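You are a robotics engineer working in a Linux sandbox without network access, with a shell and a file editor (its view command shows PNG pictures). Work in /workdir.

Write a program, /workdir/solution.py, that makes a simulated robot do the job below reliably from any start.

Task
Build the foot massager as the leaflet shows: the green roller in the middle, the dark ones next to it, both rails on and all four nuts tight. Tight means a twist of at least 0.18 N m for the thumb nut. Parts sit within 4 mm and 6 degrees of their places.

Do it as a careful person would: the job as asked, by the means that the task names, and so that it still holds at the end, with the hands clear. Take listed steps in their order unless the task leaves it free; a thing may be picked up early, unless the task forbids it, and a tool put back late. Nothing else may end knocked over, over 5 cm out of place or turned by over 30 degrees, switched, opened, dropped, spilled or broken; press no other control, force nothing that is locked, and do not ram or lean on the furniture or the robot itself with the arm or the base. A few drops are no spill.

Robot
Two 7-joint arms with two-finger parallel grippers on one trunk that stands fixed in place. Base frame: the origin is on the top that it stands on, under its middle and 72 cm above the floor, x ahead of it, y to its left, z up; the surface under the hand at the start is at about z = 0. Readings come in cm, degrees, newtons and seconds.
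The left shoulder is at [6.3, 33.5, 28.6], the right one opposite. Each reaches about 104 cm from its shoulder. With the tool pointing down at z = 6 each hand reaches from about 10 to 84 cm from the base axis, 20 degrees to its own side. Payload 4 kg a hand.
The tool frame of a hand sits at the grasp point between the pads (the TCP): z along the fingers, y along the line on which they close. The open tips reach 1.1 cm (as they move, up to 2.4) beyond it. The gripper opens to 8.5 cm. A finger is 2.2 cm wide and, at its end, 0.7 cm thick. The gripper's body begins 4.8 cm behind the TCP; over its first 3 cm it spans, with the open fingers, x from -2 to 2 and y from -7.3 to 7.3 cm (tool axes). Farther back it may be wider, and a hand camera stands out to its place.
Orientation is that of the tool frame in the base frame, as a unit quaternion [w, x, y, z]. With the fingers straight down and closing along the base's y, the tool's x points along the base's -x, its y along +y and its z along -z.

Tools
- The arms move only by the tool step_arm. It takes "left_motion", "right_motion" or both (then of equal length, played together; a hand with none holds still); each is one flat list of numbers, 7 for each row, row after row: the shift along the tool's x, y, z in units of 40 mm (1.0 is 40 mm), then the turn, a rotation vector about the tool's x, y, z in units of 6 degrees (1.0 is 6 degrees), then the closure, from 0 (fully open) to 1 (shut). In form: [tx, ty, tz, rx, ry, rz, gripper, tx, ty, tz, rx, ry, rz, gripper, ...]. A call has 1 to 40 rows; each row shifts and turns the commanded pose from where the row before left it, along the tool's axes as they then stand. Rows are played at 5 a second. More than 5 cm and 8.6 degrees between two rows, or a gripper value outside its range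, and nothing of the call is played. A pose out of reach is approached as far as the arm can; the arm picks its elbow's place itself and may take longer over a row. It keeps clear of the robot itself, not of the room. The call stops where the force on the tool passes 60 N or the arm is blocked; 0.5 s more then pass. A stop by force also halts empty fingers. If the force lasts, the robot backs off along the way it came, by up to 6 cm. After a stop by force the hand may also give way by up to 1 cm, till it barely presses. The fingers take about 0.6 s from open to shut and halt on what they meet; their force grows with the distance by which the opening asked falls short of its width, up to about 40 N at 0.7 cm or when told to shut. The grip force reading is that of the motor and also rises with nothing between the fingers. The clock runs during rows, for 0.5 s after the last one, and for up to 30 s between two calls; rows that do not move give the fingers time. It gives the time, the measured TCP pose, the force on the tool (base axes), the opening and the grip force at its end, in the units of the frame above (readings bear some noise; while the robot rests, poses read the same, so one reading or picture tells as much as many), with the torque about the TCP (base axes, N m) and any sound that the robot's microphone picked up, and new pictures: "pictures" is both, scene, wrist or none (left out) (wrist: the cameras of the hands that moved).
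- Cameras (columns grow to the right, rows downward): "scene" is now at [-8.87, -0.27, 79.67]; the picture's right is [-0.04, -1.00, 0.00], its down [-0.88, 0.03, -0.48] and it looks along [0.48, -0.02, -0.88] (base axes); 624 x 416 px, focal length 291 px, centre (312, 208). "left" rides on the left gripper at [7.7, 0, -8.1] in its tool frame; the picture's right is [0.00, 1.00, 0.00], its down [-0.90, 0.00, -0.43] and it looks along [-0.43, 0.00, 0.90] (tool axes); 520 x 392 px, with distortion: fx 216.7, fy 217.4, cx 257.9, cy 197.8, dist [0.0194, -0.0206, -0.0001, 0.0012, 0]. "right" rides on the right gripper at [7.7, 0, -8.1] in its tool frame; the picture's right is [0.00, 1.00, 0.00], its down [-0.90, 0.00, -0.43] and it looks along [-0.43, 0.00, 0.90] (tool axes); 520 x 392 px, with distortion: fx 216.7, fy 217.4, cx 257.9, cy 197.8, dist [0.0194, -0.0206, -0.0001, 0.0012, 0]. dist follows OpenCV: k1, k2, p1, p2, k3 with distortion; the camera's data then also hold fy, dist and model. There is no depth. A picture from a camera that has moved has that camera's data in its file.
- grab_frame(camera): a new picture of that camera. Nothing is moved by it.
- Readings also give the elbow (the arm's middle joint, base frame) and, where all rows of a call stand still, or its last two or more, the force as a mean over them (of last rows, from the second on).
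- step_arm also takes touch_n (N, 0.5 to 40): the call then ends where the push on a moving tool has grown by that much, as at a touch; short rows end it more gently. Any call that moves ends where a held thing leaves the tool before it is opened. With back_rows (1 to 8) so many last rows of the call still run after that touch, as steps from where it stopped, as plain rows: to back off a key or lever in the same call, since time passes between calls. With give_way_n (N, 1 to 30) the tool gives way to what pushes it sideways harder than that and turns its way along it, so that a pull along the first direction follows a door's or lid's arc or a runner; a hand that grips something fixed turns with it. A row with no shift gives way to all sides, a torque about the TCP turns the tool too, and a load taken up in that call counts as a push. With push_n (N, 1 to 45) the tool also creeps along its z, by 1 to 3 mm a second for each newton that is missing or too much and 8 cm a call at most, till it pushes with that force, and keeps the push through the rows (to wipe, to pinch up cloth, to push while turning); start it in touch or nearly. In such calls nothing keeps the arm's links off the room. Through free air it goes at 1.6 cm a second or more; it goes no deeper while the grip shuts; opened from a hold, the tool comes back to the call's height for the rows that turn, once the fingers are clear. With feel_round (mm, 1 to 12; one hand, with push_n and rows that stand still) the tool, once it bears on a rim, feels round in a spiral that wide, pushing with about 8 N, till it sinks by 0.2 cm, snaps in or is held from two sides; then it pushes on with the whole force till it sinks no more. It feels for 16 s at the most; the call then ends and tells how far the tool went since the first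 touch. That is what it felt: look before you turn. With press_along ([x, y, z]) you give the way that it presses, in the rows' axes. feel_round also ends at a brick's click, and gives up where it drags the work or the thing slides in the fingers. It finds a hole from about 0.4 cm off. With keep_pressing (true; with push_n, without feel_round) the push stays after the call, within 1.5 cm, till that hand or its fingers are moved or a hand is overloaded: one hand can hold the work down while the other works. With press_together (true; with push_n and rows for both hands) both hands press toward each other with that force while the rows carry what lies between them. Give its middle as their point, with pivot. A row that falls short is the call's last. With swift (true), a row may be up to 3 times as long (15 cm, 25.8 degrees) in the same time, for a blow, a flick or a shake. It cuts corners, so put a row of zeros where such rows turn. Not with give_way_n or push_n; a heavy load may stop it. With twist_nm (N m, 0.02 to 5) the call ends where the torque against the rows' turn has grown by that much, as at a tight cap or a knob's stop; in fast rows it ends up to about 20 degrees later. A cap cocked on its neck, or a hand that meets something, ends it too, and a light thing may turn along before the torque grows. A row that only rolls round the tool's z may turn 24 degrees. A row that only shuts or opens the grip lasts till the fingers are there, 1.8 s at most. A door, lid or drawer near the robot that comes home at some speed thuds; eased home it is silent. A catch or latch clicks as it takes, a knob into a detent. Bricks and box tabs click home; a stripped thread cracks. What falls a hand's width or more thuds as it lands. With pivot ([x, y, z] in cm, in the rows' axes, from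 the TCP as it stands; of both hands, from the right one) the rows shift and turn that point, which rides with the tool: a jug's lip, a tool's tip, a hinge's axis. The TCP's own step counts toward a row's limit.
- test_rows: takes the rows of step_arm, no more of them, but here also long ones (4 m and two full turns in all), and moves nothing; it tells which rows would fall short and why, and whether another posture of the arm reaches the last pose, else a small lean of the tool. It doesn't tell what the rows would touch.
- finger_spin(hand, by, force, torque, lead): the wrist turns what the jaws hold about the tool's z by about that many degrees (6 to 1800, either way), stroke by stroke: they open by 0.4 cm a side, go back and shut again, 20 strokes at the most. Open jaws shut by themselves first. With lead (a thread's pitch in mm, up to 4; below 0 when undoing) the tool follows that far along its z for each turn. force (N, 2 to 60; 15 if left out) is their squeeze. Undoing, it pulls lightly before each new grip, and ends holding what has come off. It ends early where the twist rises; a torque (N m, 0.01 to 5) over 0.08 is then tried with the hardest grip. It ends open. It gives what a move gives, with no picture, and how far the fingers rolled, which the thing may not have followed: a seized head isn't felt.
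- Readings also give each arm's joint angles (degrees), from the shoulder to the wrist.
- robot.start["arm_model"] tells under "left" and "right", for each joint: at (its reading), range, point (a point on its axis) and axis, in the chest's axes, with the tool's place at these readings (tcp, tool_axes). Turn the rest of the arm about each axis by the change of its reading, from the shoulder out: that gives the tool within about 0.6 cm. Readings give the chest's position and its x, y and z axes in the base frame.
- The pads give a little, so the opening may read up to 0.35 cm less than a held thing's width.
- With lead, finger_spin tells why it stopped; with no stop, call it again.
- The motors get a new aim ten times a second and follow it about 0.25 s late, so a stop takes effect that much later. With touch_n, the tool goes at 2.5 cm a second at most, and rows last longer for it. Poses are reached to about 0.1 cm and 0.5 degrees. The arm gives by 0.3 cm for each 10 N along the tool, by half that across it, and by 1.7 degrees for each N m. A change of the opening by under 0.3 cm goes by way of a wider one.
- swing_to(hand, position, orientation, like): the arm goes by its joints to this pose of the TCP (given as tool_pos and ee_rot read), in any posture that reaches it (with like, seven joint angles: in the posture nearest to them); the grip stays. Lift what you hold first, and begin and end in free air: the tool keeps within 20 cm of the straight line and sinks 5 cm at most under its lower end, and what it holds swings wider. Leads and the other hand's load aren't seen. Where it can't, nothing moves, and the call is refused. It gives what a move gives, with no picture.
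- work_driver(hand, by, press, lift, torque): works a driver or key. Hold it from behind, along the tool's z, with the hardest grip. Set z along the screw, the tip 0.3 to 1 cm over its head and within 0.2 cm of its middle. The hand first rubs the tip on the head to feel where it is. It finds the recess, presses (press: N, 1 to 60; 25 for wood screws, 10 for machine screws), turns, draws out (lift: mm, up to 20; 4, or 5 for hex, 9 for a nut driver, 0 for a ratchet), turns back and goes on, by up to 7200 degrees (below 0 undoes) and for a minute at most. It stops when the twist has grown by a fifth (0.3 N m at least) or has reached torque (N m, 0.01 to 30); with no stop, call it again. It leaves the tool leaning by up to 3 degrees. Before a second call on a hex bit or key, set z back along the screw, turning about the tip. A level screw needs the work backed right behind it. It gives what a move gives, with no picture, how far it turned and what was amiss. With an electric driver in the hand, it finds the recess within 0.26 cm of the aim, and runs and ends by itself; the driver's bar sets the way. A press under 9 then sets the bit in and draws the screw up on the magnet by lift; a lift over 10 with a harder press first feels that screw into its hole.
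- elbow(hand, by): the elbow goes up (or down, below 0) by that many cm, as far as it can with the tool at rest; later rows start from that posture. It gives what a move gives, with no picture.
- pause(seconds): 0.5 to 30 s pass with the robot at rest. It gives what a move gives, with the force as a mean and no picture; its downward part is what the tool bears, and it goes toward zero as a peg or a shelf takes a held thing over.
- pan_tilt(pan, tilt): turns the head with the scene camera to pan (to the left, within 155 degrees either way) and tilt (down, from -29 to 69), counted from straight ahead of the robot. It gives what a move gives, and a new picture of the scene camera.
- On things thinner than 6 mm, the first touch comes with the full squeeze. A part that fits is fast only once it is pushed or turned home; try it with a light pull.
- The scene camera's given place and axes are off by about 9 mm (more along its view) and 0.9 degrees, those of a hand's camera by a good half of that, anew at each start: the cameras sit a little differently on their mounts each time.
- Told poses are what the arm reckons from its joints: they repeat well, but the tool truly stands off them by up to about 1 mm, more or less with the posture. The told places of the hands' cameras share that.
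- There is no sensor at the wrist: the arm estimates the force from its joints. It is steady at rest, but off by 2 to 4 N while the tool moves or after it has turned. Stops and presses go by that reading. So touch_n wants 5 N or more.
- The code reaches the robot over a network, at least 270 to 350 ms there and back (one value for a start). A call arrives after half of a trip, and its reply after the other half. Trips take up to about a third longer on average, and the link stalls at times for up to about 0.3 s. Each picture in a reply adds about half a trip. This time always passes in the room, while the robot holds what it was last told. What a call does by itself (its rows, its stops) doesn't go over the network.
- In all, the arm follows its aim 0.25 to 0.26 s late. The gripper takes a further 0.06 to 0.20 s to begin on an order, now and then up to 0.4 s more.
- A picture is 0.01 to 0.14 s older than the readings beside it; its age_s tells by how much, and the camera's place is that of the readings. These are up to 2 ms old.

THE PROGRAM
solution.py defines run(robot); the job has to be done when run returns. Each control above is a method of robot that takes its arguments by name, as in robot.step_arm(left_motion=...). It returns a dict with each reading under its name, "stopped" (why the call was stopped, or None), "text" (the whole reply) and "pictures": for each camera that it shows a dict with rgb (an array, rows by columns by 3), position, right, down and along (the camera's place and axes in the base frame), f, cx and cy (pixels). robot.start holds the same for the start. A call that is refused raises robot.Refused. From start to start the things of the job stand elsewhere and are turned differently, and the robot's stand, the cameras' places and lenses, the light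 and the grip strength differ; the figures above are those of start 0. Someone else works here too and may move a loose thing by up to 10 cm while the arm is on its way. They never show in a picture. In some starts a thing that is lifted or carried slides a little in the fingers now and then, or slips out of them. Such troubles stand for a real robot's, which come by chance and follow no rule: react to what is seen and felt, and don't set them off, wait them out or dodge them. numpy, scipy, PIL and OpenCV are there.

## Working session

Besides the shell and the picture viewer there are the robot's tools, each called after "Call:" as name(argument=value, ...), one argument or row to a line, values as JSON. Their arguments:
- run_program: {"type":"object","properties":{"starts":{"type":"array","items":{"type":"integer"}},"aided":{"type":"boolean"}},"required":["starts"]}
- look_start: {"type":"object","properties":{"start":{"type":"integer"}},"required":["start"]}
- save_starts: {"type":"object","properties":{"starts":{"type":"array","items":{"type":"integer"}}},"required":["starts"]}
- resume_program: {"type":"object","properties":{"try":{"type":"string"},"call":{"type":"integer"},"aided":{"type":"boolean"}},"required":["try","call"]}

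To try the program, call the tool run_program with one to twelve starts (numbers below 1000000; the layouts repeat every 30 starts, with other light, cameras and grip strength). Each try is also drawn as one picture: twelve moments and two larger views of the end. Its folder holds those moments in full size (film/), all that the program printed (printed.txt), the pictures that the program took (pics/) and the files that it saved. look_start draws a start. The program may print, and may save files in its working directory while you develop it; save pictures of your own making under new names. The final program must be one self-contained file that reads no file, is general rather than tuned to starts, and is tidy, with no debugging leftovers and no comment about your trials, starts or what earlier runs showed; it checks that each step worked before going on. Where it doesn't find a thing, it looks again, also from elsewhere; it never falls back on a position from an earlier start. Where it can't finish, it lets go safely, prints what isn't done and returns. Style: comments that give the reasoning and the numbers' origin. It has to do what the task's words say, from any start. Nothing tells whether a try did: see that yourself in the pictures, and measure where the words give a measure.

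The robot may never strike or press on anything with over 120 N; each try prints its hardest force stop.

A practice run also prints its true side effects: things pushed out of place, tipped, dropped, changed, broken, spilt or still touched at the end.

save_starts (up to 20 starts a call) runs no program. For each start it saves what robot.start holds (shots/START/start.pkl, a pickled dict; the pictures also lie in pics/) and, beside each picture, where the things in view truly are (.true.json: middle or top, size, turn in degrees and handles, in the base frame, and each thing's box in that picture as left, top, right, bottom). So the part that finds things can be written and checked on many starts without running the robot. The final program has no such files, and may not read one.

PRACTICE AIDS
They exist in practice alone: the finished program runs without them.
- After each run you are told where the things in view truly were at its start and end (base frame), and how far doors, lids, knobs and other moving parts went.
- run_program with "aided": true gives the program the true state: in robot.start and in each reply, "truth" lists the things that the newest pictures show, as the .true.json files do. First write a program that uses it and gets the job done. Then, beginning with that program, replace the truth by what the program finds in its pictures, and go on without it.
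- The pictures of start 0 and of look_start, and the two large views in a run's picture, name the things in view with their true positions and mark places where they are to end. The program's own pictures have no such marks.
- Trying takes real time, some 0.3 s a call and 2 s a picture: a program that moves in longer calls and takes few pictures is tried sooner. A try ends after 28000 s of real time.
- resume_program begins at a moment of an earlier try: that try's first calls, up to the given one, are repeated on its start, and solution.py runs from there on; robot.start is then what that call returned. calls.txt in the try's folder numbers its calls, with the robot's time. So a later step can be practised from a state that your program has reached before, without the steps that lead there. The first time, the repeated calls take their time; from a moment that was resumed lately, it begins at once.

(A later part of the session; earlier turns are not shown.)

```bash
    for choice in itertools.product(*(option.items() for option in options)):
        (spin, roll, offset, pitch, depth, spare), costs = zip(*choice)
        grip = pose(x=offset, ry=pitch) @ DOWN @ pose(z=depth - tip(WIDTHS[kind]))
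        tool = part @ pose(rz=spin) @ pose(rx=roll) @ grip
        lean = 180 - slant(tool)
        if lean < 65:
            ways.append((sum(costs) + .04 * lean, tool, grip, WIDTHS[kind] + spare))
    return sorted(ways, key=lambda way: way[0])


class Job:
    def __init__(self, robot):
        self.robot = robot
        self.arms = [Arm(name, robot.start) for name in ('left', 'right')]
        self.frame = self.leaflet = None
        self.trays = {}
        self.middle = np.array([37., 0.])          # of the work; until it is seen, straight ahead
        self.loose = {kind: [] for kind in WIDTHS}
        self.slots, self.rails, self.nuts = [], [], []     # what is on the frame so far

    # ------------------------------------------------------------ moving

    def play(self, rows, look=False, **options):
        """Plays each arm's rows, together. Returns why they stopped (or None) and the pictures."""
        count = max(map(len, rows.values()))
        rows = {arm: own + [arm.still()] * (count - len(own)) for arm, own in rows.items()}
        for first in range(0, count, 40):
            motions = {arm.name + '_motion': [float(v) for row in own[first:first + 40] for v in row]
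                       for arm, own in rows.items()}
            pictures = 'wrist' if look and first + 40 >= count else 'none'
            reply = self.robot.step_arm(**motions, **options, pictures=pictures)
            short = any('out of reach' in key for key in reply)
            stopped = reply['stopped'] or ('out of reach' if short else None)
            if stopped:
                break
        views = []
        for arm in rows:
            arm.read(reply)
            if arm.name in reply.get('pictures', {}):
                views.append(View(reply['pictures'][arm.name], arm.opening, arm.mount))
                arm.T = views[-1].tool                  # so that the next move is relative to what it shows
            elif stopped or 'push_n' in options or norm(six(inv(arm.T) @ arm.measured)) > 1:
                arm.T = arm.measured
            if arm.load and arm.opening < WIDTHS[arm.load] - 1.2:
                lost, arm.load = arm.load, None
                raise Mishap(f'the {lost} slipped out of the fingers')
        return stopped, views

    def move(self, arm, *goals, look=False, step=4.5):
        stopped, views = self.play({arm: arm.rows(goals, min(step, 3) if arm.load else step)}, look)
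        if stopped:
            raise Mishap(f'the {arm.name} arm stopped: {stopped}')
        return views[0] if look else None

    def feel(self, arm, goal, step=.5, force=6):
        """Goes to the goal unless something is in the way. Returns how far short it ended."""
        stopped, _ = self.play({arm: arm.rows([goal], step)[:-1]}, touch_n=force)
        return norm(arm.measured[:3, 3] - goal[:3, 3]) if stopped else 0.

    def set_fingers(self, arm, width):
        arm.width = width
        if width:
            arm.load = None
        self.play({arm: [arm.still()]})

    def look(self, arm):
        return self.play({arm: [arm.still()]}, True)[1][0]

    def travel(self, arm, goal, look=False):
        """Up, across as low as is clear, and down to the goal."""
        self.make_room(arm, goal[1, 3])
        points, blocks = arm.points(), self.obstacles()
        floor = STUD_TOP + .3                           # what is carried low has not far to fall
        ends = [raised(T, max(0, floor - apply(T, points)[:, 2].min())) for T in (arm.T, goal)]
        best = None
        for lift, back in ((.8, 0), (2.5, 0), (2.5, 6), (6, 0), (6, 6), (6, 12), (12, 0), (12, 12), (20, 6)):
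            way = [raised(T, lift if T[2, 3] < 20 else 0) for T in ends]
            if back:                                    # draw back from the leaflet before turning
                way[1:1] = [pose(x=-back * (T[0, 3] > self.middle[0] - 6)) @ T for T in way]
            poses = [T for a, b in zip(way, way[1:]) for T in arm.path(a, b, 3)]
            gap = min(clearance(apply(T, points), blocks) for T in poses)
            if best is None or gap > best[0]:
                best = gap, way
            if gap > .9:
                break
        return self.move(arm, *best[1], goal, look=look)

    def rest_pose(self, arm, busy_y=None):
        y = arm.side * self.middle[1] + 30
        if busy_y is not None:
            y = max(y, arm.side * busy_y + 28)
        return hand_at(min(self.middle[0], 34 if y > 45 else 99), arm.side * y, 30)

    def make_room(self, arm, y):
        """Takes the other hand out of the way of work at y."""
        other = self.arms[arm is self.arms[0]]
        rest = self.rest_pose(other, y)
        if other.T[2, 3] < 25 or other.side * (other.T[1, 3] - rest[1, 3]) < -3:
            self.move(other, raised(other.T, max(0, 18 - other.T[2, 3])), rest)

    def look_from(self, poses):
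        """Takes both hands to these poses, high over the table, and returns their pictures."""
        rows = {arm: arm.rows([raised(arm.T, max(0, 20 - arm.T[2, 3])), T]) for arm, T in zip(self.arms, poses)}
        stopped, views = self.play(rows, True)
        if stopped:                                     # one arm that falls short stops the other too
            for arm, T in zip(self.arms, poses):
                self.straighten(arm, T)
            views = [self.look(arm) for arm in self.arms]
        return views

    def straighten(self, arm, T):
        """Swings the arm to T in its plain posture, elbow up, from which all the work is in reach."""
        like = [-arm.side * heading(arm.wrist(T)), 10, 0, 100, 0, 70, -arm.side * arm.roll(T)]
        orientation = np.roll(Rotation.from_matrix(T[:3, :3]).as_quat(), 1)
        try:
            arm.read(self.robot.swing_to(hand=arm.name, position=T[:3, 3].tolist(), orientation=orientation.tolist(),
                                         like=[float(a) for a in like]))
            arm.T = arm.measured
        except self.robot.Refused:
            self.play({arm: arm.rows([T])})

    # ------------------------------------------------------------ what is where

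    def slot_pose(self, slot):
        return self.frame @ pose(slot * PITCH, 0, AXLE_Z, rz=90)

    def rail_pose(self, side):
        return self.frame @ pose(0, side * STUD_Y, RAIL_Z)

    def nut_pose(self, stud):
        return self.frame @ pose(stud[0] * STUD_X, stud[1] * STUD_Y, NUT_Z)

    def mounted(self):
        return ([(ROLLERS[slot], self.slot_pose(slot)) for slot in self.slots]
                + [('rail', self.rail_pose(side)) for side in self.rails]
                + [('nut', self.nut_pose(stud)) for stud in self.nuts])

    def missing(self, kind):
        total = {'jade': 1, 'nut': 4}.get(kind, 2)
        return total - sum(other == kind for other, _ in self.mounted())

    def obstacles(self, but=None):
        parts = self.mounted() + [(kind, T) for kind, known in self.loose.items() for T in known if T is not but]
        blocks = STANDS + frame_blocks(self.frame) + [b for part in parts for b in part_blocks(*part)]
        blocks += [b for side, T in self.trays.items() for b in tray_blocks(T, side)]
        return blocks + (leaflet_blocks(self.leaflet) if self.leaflet is not None else [])

    def floors(self):
        return ([block(pose(), (-99, 99, -99, 99, -9, 0))]
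                + [block(T, (-14.5, 14.5, -13, 13, -9, .5)) for T in self.trays.values()])

    def hide_leaflet(self, view):
        """Its drawings show the very parts that are looked for."""
        if self.leaflet is not None:
            sheet = apply(self.leaflet @ pose(ry=27), lattice((0, 0, -21, 21, 0, 30), 2))
            ahead = sheet[apply(inv(view.camera), sheet)[:, 2] > 5]
            if len(ahead) > 2:
                view.hide(ahead)

    def fit_frame(self, views, prior, sigma):
        for view in views:
            for slot in self.slots:
                view.hide(apply(prior @ inv(self.frame) @ self.slot_pose(slot), part_points('jade')[:-8]), 1)
        return fit(Frame(self.rails, self.nuts), prior, sigma, views)

    def search_frame(self, views):
        """Finds the frame anywhere in these pictures."""
        for _, T in candidates('frame', views, 2, shape=Frame(self.rails, self.nuts)):
            T = T @ pose(z=-WALL_TOP)
            # Its two ends are alike; keep the way round that the slots and sides are numbered by.
            if T[:3, 0] @ (self.frame[:3, 0] if self.frame is not None else [0, -1, 0]) < 0:
                T = T @ pose(rz=180)
            T, share = fit(Frame(self.rails, self.nuts), T, [.6, .6, .3, .3, .3, 2], views)
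            if share > .6:
                self.frame = levelled(T)
                return True
        return False

    def outlooks(self):
        """Pairs of poses that show the whole table between them, the most telling first."""
        x, y = self.middle
        for ahead, aside, facing in ((0, 30, 0), (-14, 17, 0), (-3, 45, -50), (0, 16, 0), (-14, 48, 0), (-6, 30, 90)):
            yield [hand_at(x + ahead, y + arm.side * aside, 30, arm.side * facing) for arm in self.arms]

    def get_bearings(self):
        """Finds the frame, the trays and the leaflet, and calibrates both cameras on the frame."""
        for poses in self.outlooks():
            views = self.look_from(poses)
            if self.search_frame(views):
                break
        else:
            raise Mishap('the frame is not to be seen')
        self.frame[2, 3] = 0
        self.middle[1] = self.frame[1, 3]
        for arm in self.arms:
            if abs(arm.joints[2]) > 60 or arm.joints[1] < -25:
                self.straighten(arm, self.rest_pose(arm))
        for arm, far in zip(self.arms, views[:]):
            self.calibrate_camera(arm, far)
        views = self.look_from(next(self.outlooks()))
        for score, T in candidates('tray', views, 2):
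            if score > .3:
                self.trays[np.sign(T[1, 3] - self.frame[1, 3])] = T @ pose(z=-.5)
        if self.trays:
            self.middle = np.mean([T[:2, 3] for T in self.trays.values()], 0) * [1, 0] + [3, self.middle[1]]
        score, T = candidates('leaflet', views, 1)[0]
        self.leaflet = T @ pose(x=-1) if score > .7 else None
        self.search_parts(views)

    def calibrate_camera(self, arm, far):
        """Three close pictures with the wrist turned, and a far one, tell the camera's true place."""
        x, y = self.frame[:2, 3]
        bearing = heading(arm.wrist(hand_at(x, y, 0)))
        for _ in range(3):
            views = [far]
            for roll, z, aside in ((110, 17, 5), (20, 12, -3), (-70, 16, -4)):
                T = hand_at(x, y + aside * arm.side, z, bearing - roll * arm.side) @ pose(x=-3)
                self.make_room(arm, T[1, 3])
                views.append(self.move(arm, T, look=True))
            T, share = calibrate(views, self.frame)
            if share > .65:
                self.frame = levelled(T)
                return
            arm.mount[:] = 0
            views = self.look_from(next(self.outlooks()))
            self.search_frame(views)
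            far = views[self.arms.index(arm)]
        raise Mishap(f'the {arm.name} camera could not be calibrated')

    def search_parts(self, views, z=None):
        """Adds the loose parts that these pictures show and that are not known yet."""
        for view in views:
            self.hide_leaflet(view)
            for kind, T in self.mounted():
                if z is None or kind == 'nut':
                    view.hide(apply(T, part_points(kind)))
        for kind, known in self.loose.items():
            if len(known) < self.missing(kind):
                for score, T in candidates(kind, views, self.missing(kind) + 2, z):
                    taken = known + [other for name, other in self.mounted() if name == kind]
                    if score < .45 or len(known) == self.missing(kind) or any(
                            norm(T[:2, 3] - other[:2, 3]) < 1.5 for other in taken):
                        continue
                    sigma = {'rail': [1, .4, .6, 12, 4, 1.5], 'nut': [.3, .3, .3, 3, 3, 0]}
                    T, share = fit(SHAPES[kind], raised(T, -.7 * (kind == 'nut')),
                                   sigma.get(kind, [.5, .4, .5, 0, 5, 3]), views, 2)
                    if share > .52 and colour_share(kind, T, views) > .5:
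                        known.append(T)

    def survey(self, kind):
        """Looks the table over afresh, from more places until a part of that kind is found."""
        self.loose = {name: [] for name in WIDTHS}
        for number, poses in enumerate(self.outlooks()):
            views = self.look_from(poses)
            if number == 0:
                self.search_frame(views)
            self.search_parts(views)
            if self.loose[kind]:
                return
        raise Mishap(f'no loose {kind} is to be seen')

    def see_frame(self, arm, view):
        """Fits the frame in a close picture; moves that follow are then free of the arm's own error."""
        T, share = self.fit_frame([view], self.frame, [.25, .25, .12, .15, .15, .6])
        if share > .55:
            self.frame = levelled(T)
            return True
        other = self.arms[arm is self.arms[0]]
        views = [self.move(arm, raised(arm.T, 26 - arm.T[2, 3]), look=True), self.look(other)]
        if not self.search_frame(views):
            raise Mishap('the frame is not where it was')
        return False

    # ------------------------------------------------------------ picking up

    def goals(self, kind, place):
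        """The poses that a part may have at its place, each with a cost."""
        if kind == 'nut':                               # the stud is seen best from across its rail
            return [(abs(np.cos(np.radians(a))), self.nut_pose(place) @ pose(rz=a)) for a in range(0, 360, 15)]
        T = self.rail_pose(place) if kind == 'rail' else self.slot_pose(place)
        return [(0, T), (0, T @ pose(rz=180))]

    def best_goal(self, arm, kind, grip, places):
        """The easiest (cost, place, part's pose) for this grip, or None if the arm can't get there."""
        best = None
        for place in places:
            if kind == 'nut' and not self.can_turn(arm, place):
                continue
            for cost, T in self.goals(kind, place):
                tool = T @ grip
                cost += abs(arm.roll(tool)) / 150 + .02 * abs(T[1, 3] - arm.shoulder[1])
                if (best is None or cost < best[0]) and arm.reaches(tool) and arm.reaches(raised(tool, 4)):
                    if self.leaflet is None or clearance(apply(tool, hand_points(OPEN)),
                                                         leaflet_blocks(self.leaflet)) > 1:
                        best = cost, place, T
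        return best

    def can_turn(self, arm, stud):
        x, y, z = self.nut_pose(stud)[:3, 3]
        return NEAREST + .3 < norm(arm.wrist(hand_at(x, y, z + 2))) < FARTHEST - 1

    def plan(self, kind, part, places, arms):
        """The best (cost, arm, tool's pose, grip, opening) with which to take this part to a place."""
        blocks, floors = self.obstacles(but=part), self.floors()
        best, onward = (np.inf,), {}
        for cost, tool, grip, opening in grasps(kind, part):
            if cost > best[0]:
                break
            extra = {}
            for arm in arms:
                if arm.reaches(tool) and arm.reaches(tool @ pose(z=-6)):
                    key = arm, grip.round(2).tobytes()
                    if key not in onward:
                        onward[key] = self.best_goal(arm, kind, grip, places)
                    crossing = max(0, arm.side * (self.middle[1] - part[1, 3]) - 10)
                    extra[arm] = (abs(arm.roll(tool)) / 150 + .12 * crossing
                                  + (onward[key][0] if onward[key] else 12))
            if extra and cost + min(extra.values()) < best[0]:
                arm = min(extra, key=extra.get)
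                points = apply(tool, hand_points(opening, WIDTHS[kind]))
                # Half a centimetre covers the errors of sight and arm; the floor's height is known better.
                gap = min(clearance(points, blocks), clearance(points, floors) + .4)
                cost += extra[arm] + 6 * max(0, .5 - gap) + 40 * max(0, .1 - gap)
                if cost < best[0]:
                    best = cost, arm, tool, grip, opening
        if len(best) == 1:
            raise Mishap(f'the {kind} is out of reach')
        return best

    def pick(self, kind, places):
        """Takes up a loose part of that kind and returns the arm that holds it."""
        if not self.loose[kind]:
            self.survey(kind)
        known = self.loose[kind]
        plans = [self.plan(kind, T, places, self.arms) for T in known]
        index = int(np.argmin([plan[0] for plan in plans]))
        _, arm, tool, grip, opening = plans[index]

        # A first look from the side gives the part's height and tilt.
        facing = facing_and_lean(tool)[0]
        above = hand_at(*known[index][:2, 3], max(16, known[index][2, 3] + 13), facing) @ pose(x=-3)
        aside = min((above @ pose(y=s * 8) for s in (-1, 1)),
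                    key=lambda T: norm(T[:2, 3] - self.frame[:2, 3]))
        arm.width = 6.5
        views = [self.travel(arm, aside, look=True)]
        for _ in range(4):
            arm.width = opening
            views.append(self.move(arm, tool @ pose(z=-6.5), look=True))
            part = fit_loose(kind, known[index], views)
            if part is None or colour_share(kind, part, views[-1:]) < .35:
                raise Mishap(f'the {kind} is no longer where it was')
            known[index] = part
            _, _, tool, grip, opening = self.plan(kind, part, places, [arm])
            off = six(inv(arm.T) @ tool @ pose(z=-6.5))
            if norm(off[:3]) < 1.5 and norm(off[3:]) < 20:
                break
        arm.width = opening
        self.move(arm, tool @ pose(z=-4))
        short = self.feel(arm, tool, force=8)
        if short > .5:
            raise Mishap(f'the fingers met something on their way to the {kind}')
        if short:
            self.move(arm, arm.T @ pose(z=-.15))
        grip = grip @ inv(tool) @ arm.T
        self.set_fingers(arm, 0)
        if not -.25 < arm.opening - WIDTHS[kind] < .3:
            raise Mishap(f'the fingers did not close on the {kind}')
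        del known[index]
        arm.load, arm.grip = kind, grip
        self.move(arm, raised(arm.T, 2.5), step=1)
        return arm

    def see_load(self, arm, view):
        """Measures how the part lies in the fingers. The pads fix it sideways; it can slide and tip."""
        kind, prior = arm.load, view.tool @ inv(arm.grip)
        if kind == 'nut':
            guesses = [(pose(), [.2, .08, .06, .3, .3, 0], 0), (pose(), [.4, .08, .4, .3, 15, 0], .08)]
        else:
            guesses = [(pose(), [.25, .08, .15, .2, 1.2, .4], 0), (pose(), [1.2, .08, .6, .2, 7, .4], .05)]
        T, share = best_fit(kind, prior, [view], guesses)
        if share < .45:
            raise Mishap(f'the {kind} does not lie in the fingers as it should')
        arm.grip = inv(T) @ view.tool
        view.hide(apply(T, part_points(kind)), 2)

    def line_up(self, arm, place, hover):
        """Brings the load to `hover` from its place and measures both in one picture.
        Returns the pose that the load is to have there."""
        for _ in range(5):
            found = self.best_goal(arm, arm.load, arm.grip, [place])
            if found is None:
                raise Mishap(f'the {arm.load} cannot be put in place with this grip')
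            on_frame = inv(self.frame) @ found[2]
            tool = self.frame @ hover @ on_frame @ arm.grip
            near = norm(six(inv(arm.T) @ tool)) < 8
            view = self.move(arm, tool, look=True) if near else self.travel(arm, tool, look=True)
            self.see_load(arm, view)
            if self.see_frame(arm, view):
                off = six(inv(arm.T) @ self.frame @ hover @ on_frame @ arm.grip)
                if norm(off[:3]) < .7 and norm(off[3:]) < 2.5:
                    return self.frame @ on_frame
        raise Mishap(f'the {arm.load} could not be lined up')

    def height_over(self, arm, goal):
        """How far the load is above its goal."""
        return (arm.T @ inv(arm.grip))[2, 3] - goal[2, 3]

    def let_go(self, arm, spare=1.2):
        self.set_fingers(arm, WIDTHS[arm.load] + spare)
        self.move(arm, arm.T @ pose(z=-4), step=1.5)

    def put_down(self, arm):
        """Lays the load down on a free spot, level, where either hand can take it again."""
        kind, blocks = arm.load, self.obstacles()
        self.move(arm, raised(arm.T, 3), step=1.5)
        now = arm.T @ inv(arm.grip)
        rest = {'rail': .45, 'nut': .9}.get(kind, 1.7)
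        hand, part = hand_points(WIDTHS[kind] + 2), part_points(kind)
        x0, y0 = self.middle
        spots = [(x, y, a) for x in np.arange(13, x0 + 10, 2) for y in np.arange(y0 - 44, y0 + 45, 2)
                 for a in range(0, 360, 30)]
        for x, y, a in sorted(spots, key=lambda s: np.hypot(s[0] - now[0, 3], s[1] - now[1, 3])
                              + abs(wrap(s[2] - heading(now[:, 0]))) / 30):
            on_tray = any(abs(apply(inv(T), [x, y, 0]))[:2].max() < 13 for T in self.trays.values())
            T = pose(x, y, rest + .5 * on_tray, rz=a)
            plumb = hand_at(x, y, 3, heading(arm.wrist(hand_at(x, y, 3))))
            if (arm.reaches(T @ arm.grip) and arm.reaches(plumb) and clearance(apply(T, part), blocks) > 1.5
                    and clearance(apply(T @ arm.grip, hand), blocks) > .7):
                self.travel(arm, raised(T @ arm.grip, 2))
                self.feel(arm, raised(T @ arm.grip, -.3))
                self.let_go(arm, 2)
                self.loose[kind].append(T)
                return
        raise Mishap(f'there is no free spot for the {kind}')

    # ------------------------------------------------------------ the steps of the leaflet

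    def mount_roller(self, kind):
        free = [slot for slot, name in ROLLERS.items() if name == kind and slot not in self.slots]
        arm = self.pick(kind, free)
        slot = (self.best_goal(arm, kind, arm.grip, free) or (0, free[0]))[1]
        # It has 0.1 of room at each end, so after a miss try that much to either side.
        for nudge in (0, 0, .12, -.12, .22, -.22):
            goal = self.line_up(arm, slot, pose(z=5.2)) @ pose(x=nudge)
            self.move(arm, raised(goal, 3) @ arm.grip, step=1)
            self.feel(arm, raised(goal, -.3) @ arm.grip)
            if self.height_over(arm, goal) < .35:
                break
            self.move(arm, raised(arm.T, 5.2 - self.height_over(arm, goal)), step=1)
        else:
            raise Mishap(f'the {kind} roller does not go into its slot')
        self.shove(arm, 1)
        self.let_go(arm)
        self.slots.append(slot)

    def shove(self, arm, side):
        """Slides the gripped roller away from the wall on that side. A roller reaches as high as
        the rails, and one that is off centre by its 0.1 of play would hold the rail up."""
        self.move(arm, pose(*self.frame[:3, 1] * -side * .25, ) @ raised(arm.T, .05))

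    def shove_rollers(self, side):
        grip = DOWN @ pose(z=.9 - tip(3.4))
        ways = [(arm, flip) for arm in self.arms for flip in (pose(), pose(rz=180))]
        for slot in sorted(self.slots):
            def cost(way):
                tool = self.slot_pose(slot) @ way[1] @ grip
                return 999 * (not way[0].reaches(tool)) + norm(six(inv(way[0].T) @ tool))
            arm, flip = min(ways, key=cost)
            arm.width = 4.7
            while not self.see_frame(arm, self.travel(arm, raised(self.slot_pose(slot), 6) @ flip @ grip, True)):
                pass
            self.move(arm, raised(self.slot_pose(slot), 3) @ flip @ grip)
            if self.feel(arm, self.slot_pose(slot) @ flip @ grip, force=8) > .5:
                raise Mishap('the fingers met something beside a roller')
            self.set_fingers(arm, 0)
            self.shove(arm, side)
            self.set_fingers(arm, 4.6)
            self.move(arm, raised(arm.T, 4), step=1.5)

    def mount_rail(self, side):
        arm = self.pick('rail', [side])
        # Its holes are only 0.12 wider than the studs, so after a miss try round about.
        for dx, dy in ((0, 0), (0, 0), (.1, 0), (-.1, 0), (0, .1), (0, -.1), (.15, .15), (-.15, -.15)):
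            # Look from beside the wall, which the rail would hide from right above.
            goal = self.line_up(arm, side, pose(0, -2.6 * side, 3)) @ pose(dx, dy)
            self.move(arm, raised(goal, 3) @ arm.grip, raised(goal, 2.5) @ arm.grip, step=1)
            self.feel(arm, raised(goal, 1.2) @ arm.grip, .3)
            # A stud under one end tips the rail in the fingers before any force is felt.
            self.see_load(arm, self.look(arm))
            holes = apply(arm.T @ inv(arm.grip), [[-STUD_X, 0, -.45], [STUD_X, 0, -.45]])
            if holes[:, 2].max() - self.frame[2, 3] < STUD_TOP - .35:
                break
            self.move(arm, raised(arm.T, 2), step=1)
        else:
            raise Mishap('the rail does not go onto its studs')
        outward = pose(*self.frame[:3, 1] * side * .06)
        self.feel(arm, outward @ raised(arm.T, -.25 - self.height_over(arm, goal)), .3)
        self.let_go(arm, .9)
        self.rails.append(side)
        return arm

    def rail_is_seated(self, arm, side):
        flip = min((pose(), pose(rz=180)), key=lambda f: abs(arm.roll(self.rail_pose(side) @ f @ DOWN)))
        arm.width = OPEN
        views = [self.travel(arm, self.frame @ pose(y=side * aside) @ inv(self.frame) @ self.rail_pose(side)
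                             @ flip @ pose(-3, 0, 9) @ DOWN, True) for aside in (-7, 3)]
        T, share = fit(SHAPES['rail'], self.rail_pose(side), [.2, .2, .4, 6, 2, .4], views)
        off = six(inv(self.rail_pose(side)) @ T)
        return share > .5 and abs(off[2]) < .27 and abs(off[4]) < 1.5

    def mount_nut(self):
        free = [stud for stud in STUDS if stud not in self.nuts]
        # A stud that only one arm can work at goes first, while there is still a choice of nuts.
        free = [stud for stud in free if not all(self.can_turn(arm, stud) for arm in self.arms)] or free
        arm = self.pick('nut', free)
        stud = (self.best_goal(arm, 'nut', arm.grip, free) or (0, free[0]))[1]
        for dx, dy in ((0, 0), (.15, 0), (-.15, 0), (.3, 0), (-.3, 0), (0, .15), (0, -.15)):
            goal = self.line_up(arm, stud, pose(z=2.2)) @ pose(dx, dy)
            self.move(arm, raised(goal, 1.6) @ arm.grip, step=1)
            self.feel(arm, raised(goal, .2) @ arm.grip, .25)
            # The thread starts 0.6 above the tight place; on the stud's tip the nut would be at 1.2.
            if self.height_over(arm, goal) < .9:
                break
            self.move(arm, raised(arm.T, 1), step=1)
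        else:
            raise Mishap('the nut does not go onto its stud')
        x, y, z = (arm.T @ inv(arm.grip))[:3, 3]
        self.nuts.append(stud)
        facing = facing_and_lean(arm.T)[0]
        plumb = hand_at(x, y, z + tip(2.55) - .3, facing)
        if slant(arm.T) < 177 or norm(plumb[:2, 3] - arm.T[:2, 3]) > .15:
            self.set_fingers(arm, 3.8)
            self.move(arm, plumb, step=1)
        arm.load = None
        self.tighten(arm, stud)

    def tighten(self, arm, stud):
        # The thread's pitch is 1 mm and the nut has 6.2 turns to go; the last ones are turned with care.
        for by, limit in ((1700, {}), (1200, {'torque': TORQUE}), (700, {'torque': TORQUE})):
            reply = self.robot.finger_spin(hand=arm.name, by=by, lead=1., **limit)
            arm.read(reply)
            arm.T, arm.width = arm.measured, min(OPEN, arm.opening)
            if limit and 'torque' in (reply['stopped'] or ''):
                break
        else:
            raise Mishap('the nut turns without getting tight')
        self.move(arm, raised(arm.T, 4), step=1.5)

    def attempt(self, step, *arguments):
        """Does a step, and after a mishap clears up, looks again and starts it over."""
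        for _ in range(6):
            try:
                return step(*arguments)
            except Mishap as mishap:
                print(f'Trying again: {mishap}.')
                self.clear_up()
                self.loose = {name: [] for name in WIDTHS}
        raise Mishap('the same step failed six times')

    def clear_up(self):
        """Leaves both hands empty, open and above the work."""
        for arm in self.arms:
            try:
                if arm.load:
                    self.put_down(arm)
            except Mishap as mishap:
                print(f'While clearing up: {mishap}.')
            if arm.T[2, 3] < 15 and not arm.load:
                self.set_fingers(arm, min(OPEN, max(arm.opening + 1, 3)))
                self.play({arm: arm.rows([arm.T @ pose(z=-5)], 1.5)})

    def build(self):
        self.get_bearings()
        for kind in ROLLERS.values():
            self.attempt(self.mount_roller, kind)
        for side in (1, -1):
            if side < 0:
                self.attempt(self.shove_rollers, side)
            arm = self.attempt(self.mount_rail, side)
            for _ in range(3):
                if self.attempt(self.rail_is_seated, arm, side):
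                    break
                self.attempt(self.shove_rollers, side)
            else:
                raise Mishap('a rail does not lie flat on its wall')
        for _ in STUDS:
            self.attempt(self.mount_nut)


def run(robot):
    job = Job(robot)
    try:
        job.build()
        print('The foot massager is built.')
    except Mishap as mishap:
        print(f'Not finished: {mishap}.')
        job.clear_up()
    job.look_from([job.rest_pose(arm) for arm in job.arms])
E
python - <<'E'
s=open('/workdir/src/d_search.py').read()
s=s.replace("def candidates(kind, views, count, z=None):","def candidates(kind, views, count, z=None, shape=None):").replace("    shape = Frame() if kind == 'frame' else SHAPES.get(kind)\n","    shape = shape or SHAPES.get(kind)\n")
open('/workdir/src/d_search.py','w').write(s)
E
cat > dev/tail.py <<'E'


# ======================= development logging (not part of the final program)
import pickle, time, traceback, builtins, functools, os
np.set_printoptions(precision=2, suppress=True, linewidth=200)
LOG = open('log.txt', 'w'); ST = {'t': 0, 'n': 0, 'truth': None, 'depth': 0}; VIEWS = []; T0 = time.time()
def log(*a): builtins.print('%4d %6.1f' % (ST['n'], ST['t']), ' ' * ST['depth'], *a, file=LOG, flush=True)
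def print(*a): log('PRINT', *a); builtins.print('%.0f' % ST['t'], *a)
def fmt(a):
    if isinstance(a, np.ndarray) and a.shape == (4, 4):
        if a[2, 2] < -.3: f, l = facing_and_lean(a); return '<%.2f %.2f %.2f f%.1f l%.0f>' % (*a[:3, 3], f, norm(l))
        return '<%.2f %.2f %.2f h%.1f s%.1f>' % (*a[:3, 3], heading(a[:, 0]), slant(a))
    if isinstance(a, Arm): return a.name
    if isinstance(a, View): return 'v%d' % a.id
    if isinstance(a, (list, tuple)): return '[' + ' '.join(map(fmt, a)) + ']'
    if isinstance(a, (float, np.floating)): return '%.2f' % a
    if isinstance(a, Job): return ''
    if isinstance(a, (Frame, Rail, Turned)): return next((k for k, v in SHAPES.items() if v is a), 'frame')
    return str(a)
def near(name, p):
    c = [t for t in ST['truth'] or [] if name in t['name'] and 'tray' not in t['name']]
    if not c: return ''
    t = min(c, key=lambda t: norm(t['centre'] - p)); return 'TRUE %s y%s t%s' % (t['centre'], t['yaw'], t['tilt'])
def trace(owner, name, enter=False, extra=None):
    f = owner[name] if isinstance(owner, dict) else getattr(owner, name)
    @functools.wraps(f)
    def g(*a, **k):
        if enter: log('>', name, fmt(a), 'real %.0f cpu %.0f' % (time.time() - T0, time.process_time()))
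        ST['depth'] += 1
        try: r = f(*a, **k)
        finally: ST['depth'] -= 1
        if extra or not enter: log(name, '' if enter else fmt([x for x in a if not isinstance(x, np.ndarray)]), '->', fmt(r), extra(r, *a) if extra else '')
        return r
    if isinstance(owner, dict): owner[name] = g
    else: setattr(owner, name, g)
_vi = View.__init__
def _init(self, picture, width, mount):
    _vi(self, picture, width, mount); self.id = len(VIEWS)
    p = dict(picture); p['rgb'] = cv2.imencode('.png', picture['rgb'])[1]
    VIEWS.append(1); os.makedirs('views', exist_ok=True)
    pickle.dump({'pic': p, 'w': width, 'mount': mount.copy(), 'truth': ST['truth'], 'n': ST['n']}, open('views/%d.pkl' % self.id, 'wb'))
View.__init__ = _init
G = globals()
trace(G, 'calibrate', extra=lambda r, v, f: str(v[0].mount))
trace(G, 'fit_loose', extra=lambda r, k, T, v: near(k, T[:3, 3]))
trace(G, 'best_fit')
for n in 'mount_roller mount_rail mount_nut shove_rollers survey put_down clear_up straighten tighten get_bearings'.split():
    if hasattr(Job, n): trace(Job, n, True)
trace(Job, 'plan'); trace(Job, 'search_frame', extra=lambda r, j, *a: fmt(j.frame)); trace(Job, 'rail_is_seated', extra=lambda r, j, a, s: near('rail', j.rail_pose(s)[:3, 3]))
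trace(Job, 'fit_frame', extra=lambda r, *a: near('frame', r[0][:3, 3]))
trace(Job, 'see_load', extra=lambda r, j, a, v: 'in tool %s ' % six(inv(DOWN @ a.grip)) + near(a.load, (v.tool @ inv(a.grip))[:3, 3]))
trace(Job, 'feel', extra=lambda r, j, a, g, *x: fmt(g) + ' at ' + fmt(a.measured))
trace(Job, 'height_over'); trace(Job, 'set_fingers', extra=lambda r, j, a, w: a.opening)
trace(Job, 'search_parts', extra=lambda r, j, *a: ' '.join(k + fmt(v) for k, v in j.loose.items() if v) + ' trays ' + fmt(list(j.trays.values())) + ' leaflet ' + fmt(j.leaflet))
class Proxy:
    def __init__(self, robot): self._r = robot; self.start = robot.start; self.Refused = robot.Refused
    def __getattr__(self, name):
        def call(**k):
            try: r = getattr(self._r, name)(**k)
            except self._r.Refused as e: log('REFUSED', name, e); raise
            ST['n'] += 1; ST['t'] = r.get('clock', ST['t']); ST['truth'] = r.get('truth') or ST['truth']
            odd = {a: b for a, b in r.items() if not a.startswith(('left_', 'right_', 'chest', 'head')) and a not in ('text', 'clock', 'pictures', 'truth', 'stopped')}
            if name != 'step_arm' or odd or (r['stopped'] and 'touch_n' not in k):
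                h = k.get('hand') or ('left' if 'left_motion' in k else 'right')
                log('CALL', name, {a: b for a, b in k.items() if 'motion' not in a}, r['stopped'], odd, r.get(h + '_tool_pos'), r.get(h + '_joint angles'), r.get(h + '_gripper_width'))
            return r
        return call
_run = run
def run(robot):
    cv2.setNumThreads(1)
    try: _run(Proxy(robot))
    except Exception: log(traceback.format_exc()); builtins.print(traceback.format_exc()[-600:])
    log('END real %.0f cpu %.0f' % (time.time() - T0, time.process_time()))
E
cat > build.sh <<'E'
#!/bin/bash
cd /workdir; cat src/*.py > solution.py; [ "$1" = final ] || cat dev/tail.py $1 >> solution.py; python -m py_compile solution.py; wc -l solution.py
E
chmod +x build.sh; ./build.sh; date
```

```text
1392 solution.py
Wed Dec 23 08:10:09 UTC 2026
```

Call:
run_program(
  starts=[0,28,1],
  aided=true,
)

```text
start 0: the program ran to its end; ended at 1214 s after 209 calls; force stops 0; side effects: none; picture: runs/015_start0/film.png
truly, at the start (base frame, cm): massager frame middle [36.3, 3.3, 3.5], turned -86.0 degrees; ribbed roller middle [40.0, 39.4, 2.9], turned -90.0 degrees; toothed roller middle [40.0, 33.2, 2.9], turned -90.0 degrees; ribbed roller middle [40.0, 27.0, 2.9], turned -90.0 degrees; cover rail middle [36.0, 46.5, 2.2], turned 0.0 degrees; toothed roller middle [40.0, -17.0, 2.9], turned -90.0 degrees; jade roller middle [40.0, -23.2, 2.9], turned -90.0 degrees; cover rail middle [34.5, -40.5, 1.5], turned -22.0 degrees; thumb nut middle [26.0, 28.0, 1.4], turned -90.0 degrees; thumb nut middle [26.0, 36.0, 1.4], turned -90.0 degrees; thumb nut middle [26.0, -18.0, 1.4], turned -90.0 degrees; thumb nut middle [26.8, -23.6, 1.4], turned -131.0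 degrees; rubber bands drawer middle [67.7, 0.4, 30.4], slid to 0.0 (shut 0.0, open 9.0); spare batteries drawer middle [67.7, -8.8, 37.0], slid to 0.0 (shut 0.0, open 9.0); hose washers drawer middle [67.7, 0.4, 37.0], slid to 0.0 (shut 0.0, open 9.0); foot massager leaflet middle [60.9, 5.0, 13.3], turned -90.0 degrees
truly, at the end (base frame, cm): massager frame middle [36.3, 3.4, 3.5], turned -86.0 degrees; ribbed roller middle [35.9, 8.9, 4.0], turned -86.0 degrees; toothed roller middle [35.5, 14.6, 4.0], turned -86.0 degrees; ribbed roller middle [36.7, -2.2, 4.0], turned -86.0 degrees; cover rail middle [43.7, 3.9, 5.2], turned -86.0 degrees; toothed roller middle [37.1, -7.8, 4.0], turned -86.0 degrees; jade roller middle [36.3, 3.3, 4.0], turned -86.0 degrees; cover rail middle [28.9, 2.9, 5.2], turned 94.0 degrees; thumb nut middle [43.0, 12.3, 6.6], turned -177.0 degrees; thumb nut middle [28.3, 11.2, 6.6], turned -108.0 degrees; thumb nut middle [44.2, -4.5, 6.6], turned -154.0 degrees; thumb nut middle [29.5, -5.6, 6.6], turned 165.0 degrees; green spares tray middle [36.0, -26.5, 1.6], turned -90.0 degrees; green roller tray middle [36.0, 36.5, 1.6], turned -90.0 degrees; flat batteries drawer middle [67.7, 18.8, 30.4], slid to 0.0 (shut 0.0, open 9.0); coat buttons drawer middle [67.7, 18.8, 37.0], slid to 0.0 (shut 0.0, open 9.0)
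truly, parts that move: rubber bands drawer slides from 0 (shut) to 90 (open) mm: 0 at the start, 0 to 0 on the way, 0 at the end; spare batteries drawer slides from 0 (shut) to 90 (open) mm: 0 at the start, 0 to 0 on the way, 0 at the end; hose washers drawer slides from 0 (shut) to 90 (open) mm: 0 at the start, 0 to 0 on the way, 0 at the end; flat batteries drawer slides from 0 (shut) to 90 (open) mm: 0 at the start, 0 to 0 on the way, 0 at the end; coat buttons drawer slides from 0 (shut) to 90 (open) mm: 0 at the start, 0 to 0 on the way, 0 at the end; spare pegs drawer slides from 0 (shut) to 90 (open) mm: 0 at the start, 0 to 0 on the way, 0 at the end
544 Trying again: the nut is no longer where it was.
1207 The foot massager is built.

start 28: the program ran to its end; ended at 413 s after 162 calls; force stops 0; side effects: none; picture: runs/015_start28/film.png
truly, at the start (base frame, cm): massager frame middle [28.5, 0.0, 3.5], turned -90.0 degrees; ribbed roller middle [35.0, 34.4, 2.9], turned -90.0 degrees; toothed roller middle [35.0, 28.2, 2.9], turned -90.0 degrees; ribbed roller middle [35.0, 22.0, 2.9], turned -90.0 degrees; cover rail middle [31.0, 41.5, 2.2], turned 0.0 degrees; toothed roller middle [26.2, -15.4, 1.7], turned -91.0 degrees; jade roller middle [35.0, -28.2, 2.9], turned -90.0 degrees; cover rail middle [38.8, -38.0, 1.7], turned -14.0 degrees; thumb nut middle [16.9, 10.6, 0.9], turned 52.0 degrees; thumb nut middle [21.0, 31.0, 1.4], turned -90.0 degrees; thumb nut middle [21.0, -23.0, 1.4], turned -90.0 degrees; thumb nut middle [23.2, -28.1, 1.4], turned -64.0 degrees; odds and ends drawer middle [62.7, -13.8, 30.4], slid to 0.0 (shut 0.0, open 9.0); spare batteries drawer middle [62.7, -13.8, 37.0], slid to 0.0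 (shut 0.0, open 9.0); rubber bands drawer middle [62.7, -4.6, 30.4], slid to 0.0 (shut 0.0, open 9.0); hose washers drawer middle [62.7, -4.6, 37.0], slid to 0.0 (shut 0.0, open 9.0)
truly, at the end (base frame, cm): massager frame middle [28.5, 0.0, 3.5], turned -90.0 degrees; ribbed roller middle [28.4, 5.6, 4.0], turned -90.0 degrees; toothed roller middle [28.6, 11.1, 4.0], turned -90.0 degrees; ribbed roller middle [28.4, -5.6, 4.0], turned -90.0 degrees; cover rail middle [31.3, 30.6, 3.7], turned 0.0 degrees; toothed roller middle [28.4, -11.2, 4.0], turned 90.0 degrees; jade roller middle [28.4, 0.0, 4.0], turned -90.0 degrees; cover rail middle [35.9, -0.1, 5.3], turned 90.0 degrees; thumb nut middle [16.9, 10.6, 0.9], turned 52.0 degrees; thumb nut middle [21.0, 31.0, 1.4], turned -90.0 degrees; thumb nut middle [21.0, -23.0, 1.4], turned -90.0 degrees; thumb nut middle [23.2, -28.1, 1.4], turned -64.0 degrees; green roller tray middle [31.0, 31.5, 1.6], turned -90.0 degrees; green spares tray middle [31.0, -31.5, 1.6], turned -90.0 degrees; odds and ends drawer middle [62.7, -13.8, 30.4], slid to 0.0 (shut 0.0, open 9.0); spare batteries drawer middle [62.7, -13.8, 37.0], slid to 0.0 (shut 0.0, open 9.0)
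truly, parts that move: odds and ends drawer slides from 0 (shut) to 90 (open) mm: 0 at the start, 0 to 0 on the way, 0 at the end; spare batteries drawer slides from 0 (shut) to 90 (open) mm: 0 at the start, 0 to 0 on the way, 0 at the end; rubber bands drawer slides from 0 (shut) to 90 (open) mm: 0 at the start, 0 to 0 on the way, 0 at the end; hose washers drawer slides from 0 (shut) to 90 (open) mm: 0 at the start, 0 to 0 on the way, 0 at the end; flat batteries drawer slides from 0 (shut) to 90 (open) mm: 0 at the start, 0 to 0 on the way, 0 at the end; coat buttons drawer slides from 0 (shut) to 90 (open) mm: 0 at the start, 0 to 0 on the way, 0 at the end; spare pegs drawer slides from 0 (shut) to 90 (open) mm: 0 at the start, 0 to 0 on the way, 0 at the end
252 Trying again: the left arm stopped: out of reach.
257 While clearing up: the left arm stopped: out of reach.
321 Trying again: the left arm stopped: out of reach.
338 Trying again: the left arm stopped: out of reach.
355 Trying again: the left arm stopped: out of reach.
372 Trying again: the left arm stopped: out of reach.
389 Trying again: the left arm stopped: out of reach.
406 Trying again: the left arm stopped: out of reach.
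410 Not finished: the same step failed six times.

start 1: the program ran to its end; ended at 1160 s after 501 calls; force stops 0; side effects: none; picture: runs/015_start1/film.png
truly, at the start (base frame, cm): massager frame middle [28.1, -0.1, 3.5], turned -88.0 degrees; ribbed roller middle [35.0, 34.4, 2.9], turned -90.0 degrees; toothed roller middle [35.0, 28.2, 2.9], turned -90.0 degrees; ribbed roller middle [35.0, 22.0, 2.9], turned -90.0 degrees; cover rail middle [31.0, 41.5, 2.2], turned 0.0 degrees; toothed roller middle [35.0, -22.0, 2.9], turned -90.0 degrees; jade roller middle [35.0, -28.2, 2.9], turned -90.0 degrees; cover rail middle [37.6, -44.0, 1.5], turned -113.0 degrees; thumb nut middle [21.0, 23.0, 1.4], turned -90.0 degrees; thumb nut middle [21.0, 31.0, 1.4], turned -90.0 degrees; thumb nut middle [19.6, -16.8, 1.1], turned 124.0 degrees; thumb nut middle [19.9, -36.0, 1.4], turned -16.0 degrees; flat batteries drawer middle [62.7, 13.8, 30.4], slid to 0.0 (shut 0.0, open 9.0); coat buttons drawer middle [62.7, 13.8, 37.0], slid to 0.0 (shut 0.0, open 9.0); hose washers drawer middle [62.7, -4.6, 37.0], slid to 0.0 (shut 0.0, open 9.0); rubber bands drawer middle [62.7, -4.6, 30.4], slid to 0.0 (shut 0.0, open 9.0)
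truly, at the end (base frame, cm): massager frame middle [27.7, -0.1, 3.5], turned -89.0 degrees; ribbed roller middle [27.6, 5.5, 4.0], turned -89.0 degrees; toothed roller middle [27.5, 11.1, 4.0], turned -89.0 degrees; ribbed roller middle [27.8, -5.7, 4.0], turned -89.0 degrees; cover rail middle [35.2, 0.0, 5.3], turned -89.0 degrees; toothed roller middle [27.9, -11.3, 4.0], turned -89.0 degrees; jade roller middle [27.8, -0.1, 4.0], turned -89.0 degrees; cover rail middle [20.3, -0.3, 5.3], turned 91.0 degrees; thumb nut middle [35.0, 8.4, 6.6], turned -31.0 degrees; thumb nut middle [42.7, -8.4, 0.9], turned -111.0 degrees; thumb nut middle [19.6, -16.8, 1.1], turned 124.0 degrees; thumb nut middle [19.9, -36.0, 1.4], turned -16.0 degrees; green roller tray middle [31.0, 31.5, 1.6], turned -90.0 degrees; green spares tray middle [31.0, -31.5, 1.6], turned -90.0 degrees; odds and ends drawer middle [62.7, -13.8, 30.4], slid to 0.0 (shut 0.0, open 9.0); flat batteries drawer middle [62.7, 13.8, 30.4], slid to 0.0 (shut 0.0, open 9.0)
truly, parts that move: flat batteries drawer slides from 0 (shut) to 90 (open) mm: 0 at the start, 0 to 0 on the way, 0 at the end; coat buttons drawer slides from 0 (shut) to 90 (open) mm: 0 at the start, 0 to 0 on the way, 0 at the end; hose washers drawer slides from 0 (shut) to 90 (open) mm: 0 at the start, 0 to 0 on the way, 0 at the end; rubber bands drawer slides from 0 (shut) to 90 (open) mm: 0 at the start, 0 to 0 on the way, 0 at the end; spare pegs drawer slides from 0 (shut) to 90 (open) mm: 0 at the start, 0 to 0 on the way, 0 at the end; odds and ends drawer slides from 0 (shut) to 90 (open) mm: 0 at the start, 0 to 0 on the way, 0 at the end
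390 Trying again: the nut does not go onto its stud.
465 Trying again: the nut does not go onto its stud.
759 Trying again: the nut does not go onto its stud.
837 Trying again: the nut does not go onto its stud.
912 Trying again: the nut does not go onto its stud.
987 Trying again: the nut does not go onto its stud.
1064 Trying again: the nut does not go onto its stud.
1139 Trying again: the nut does not go onto its stud.
1153 Not finished: the same step failed six times.
```

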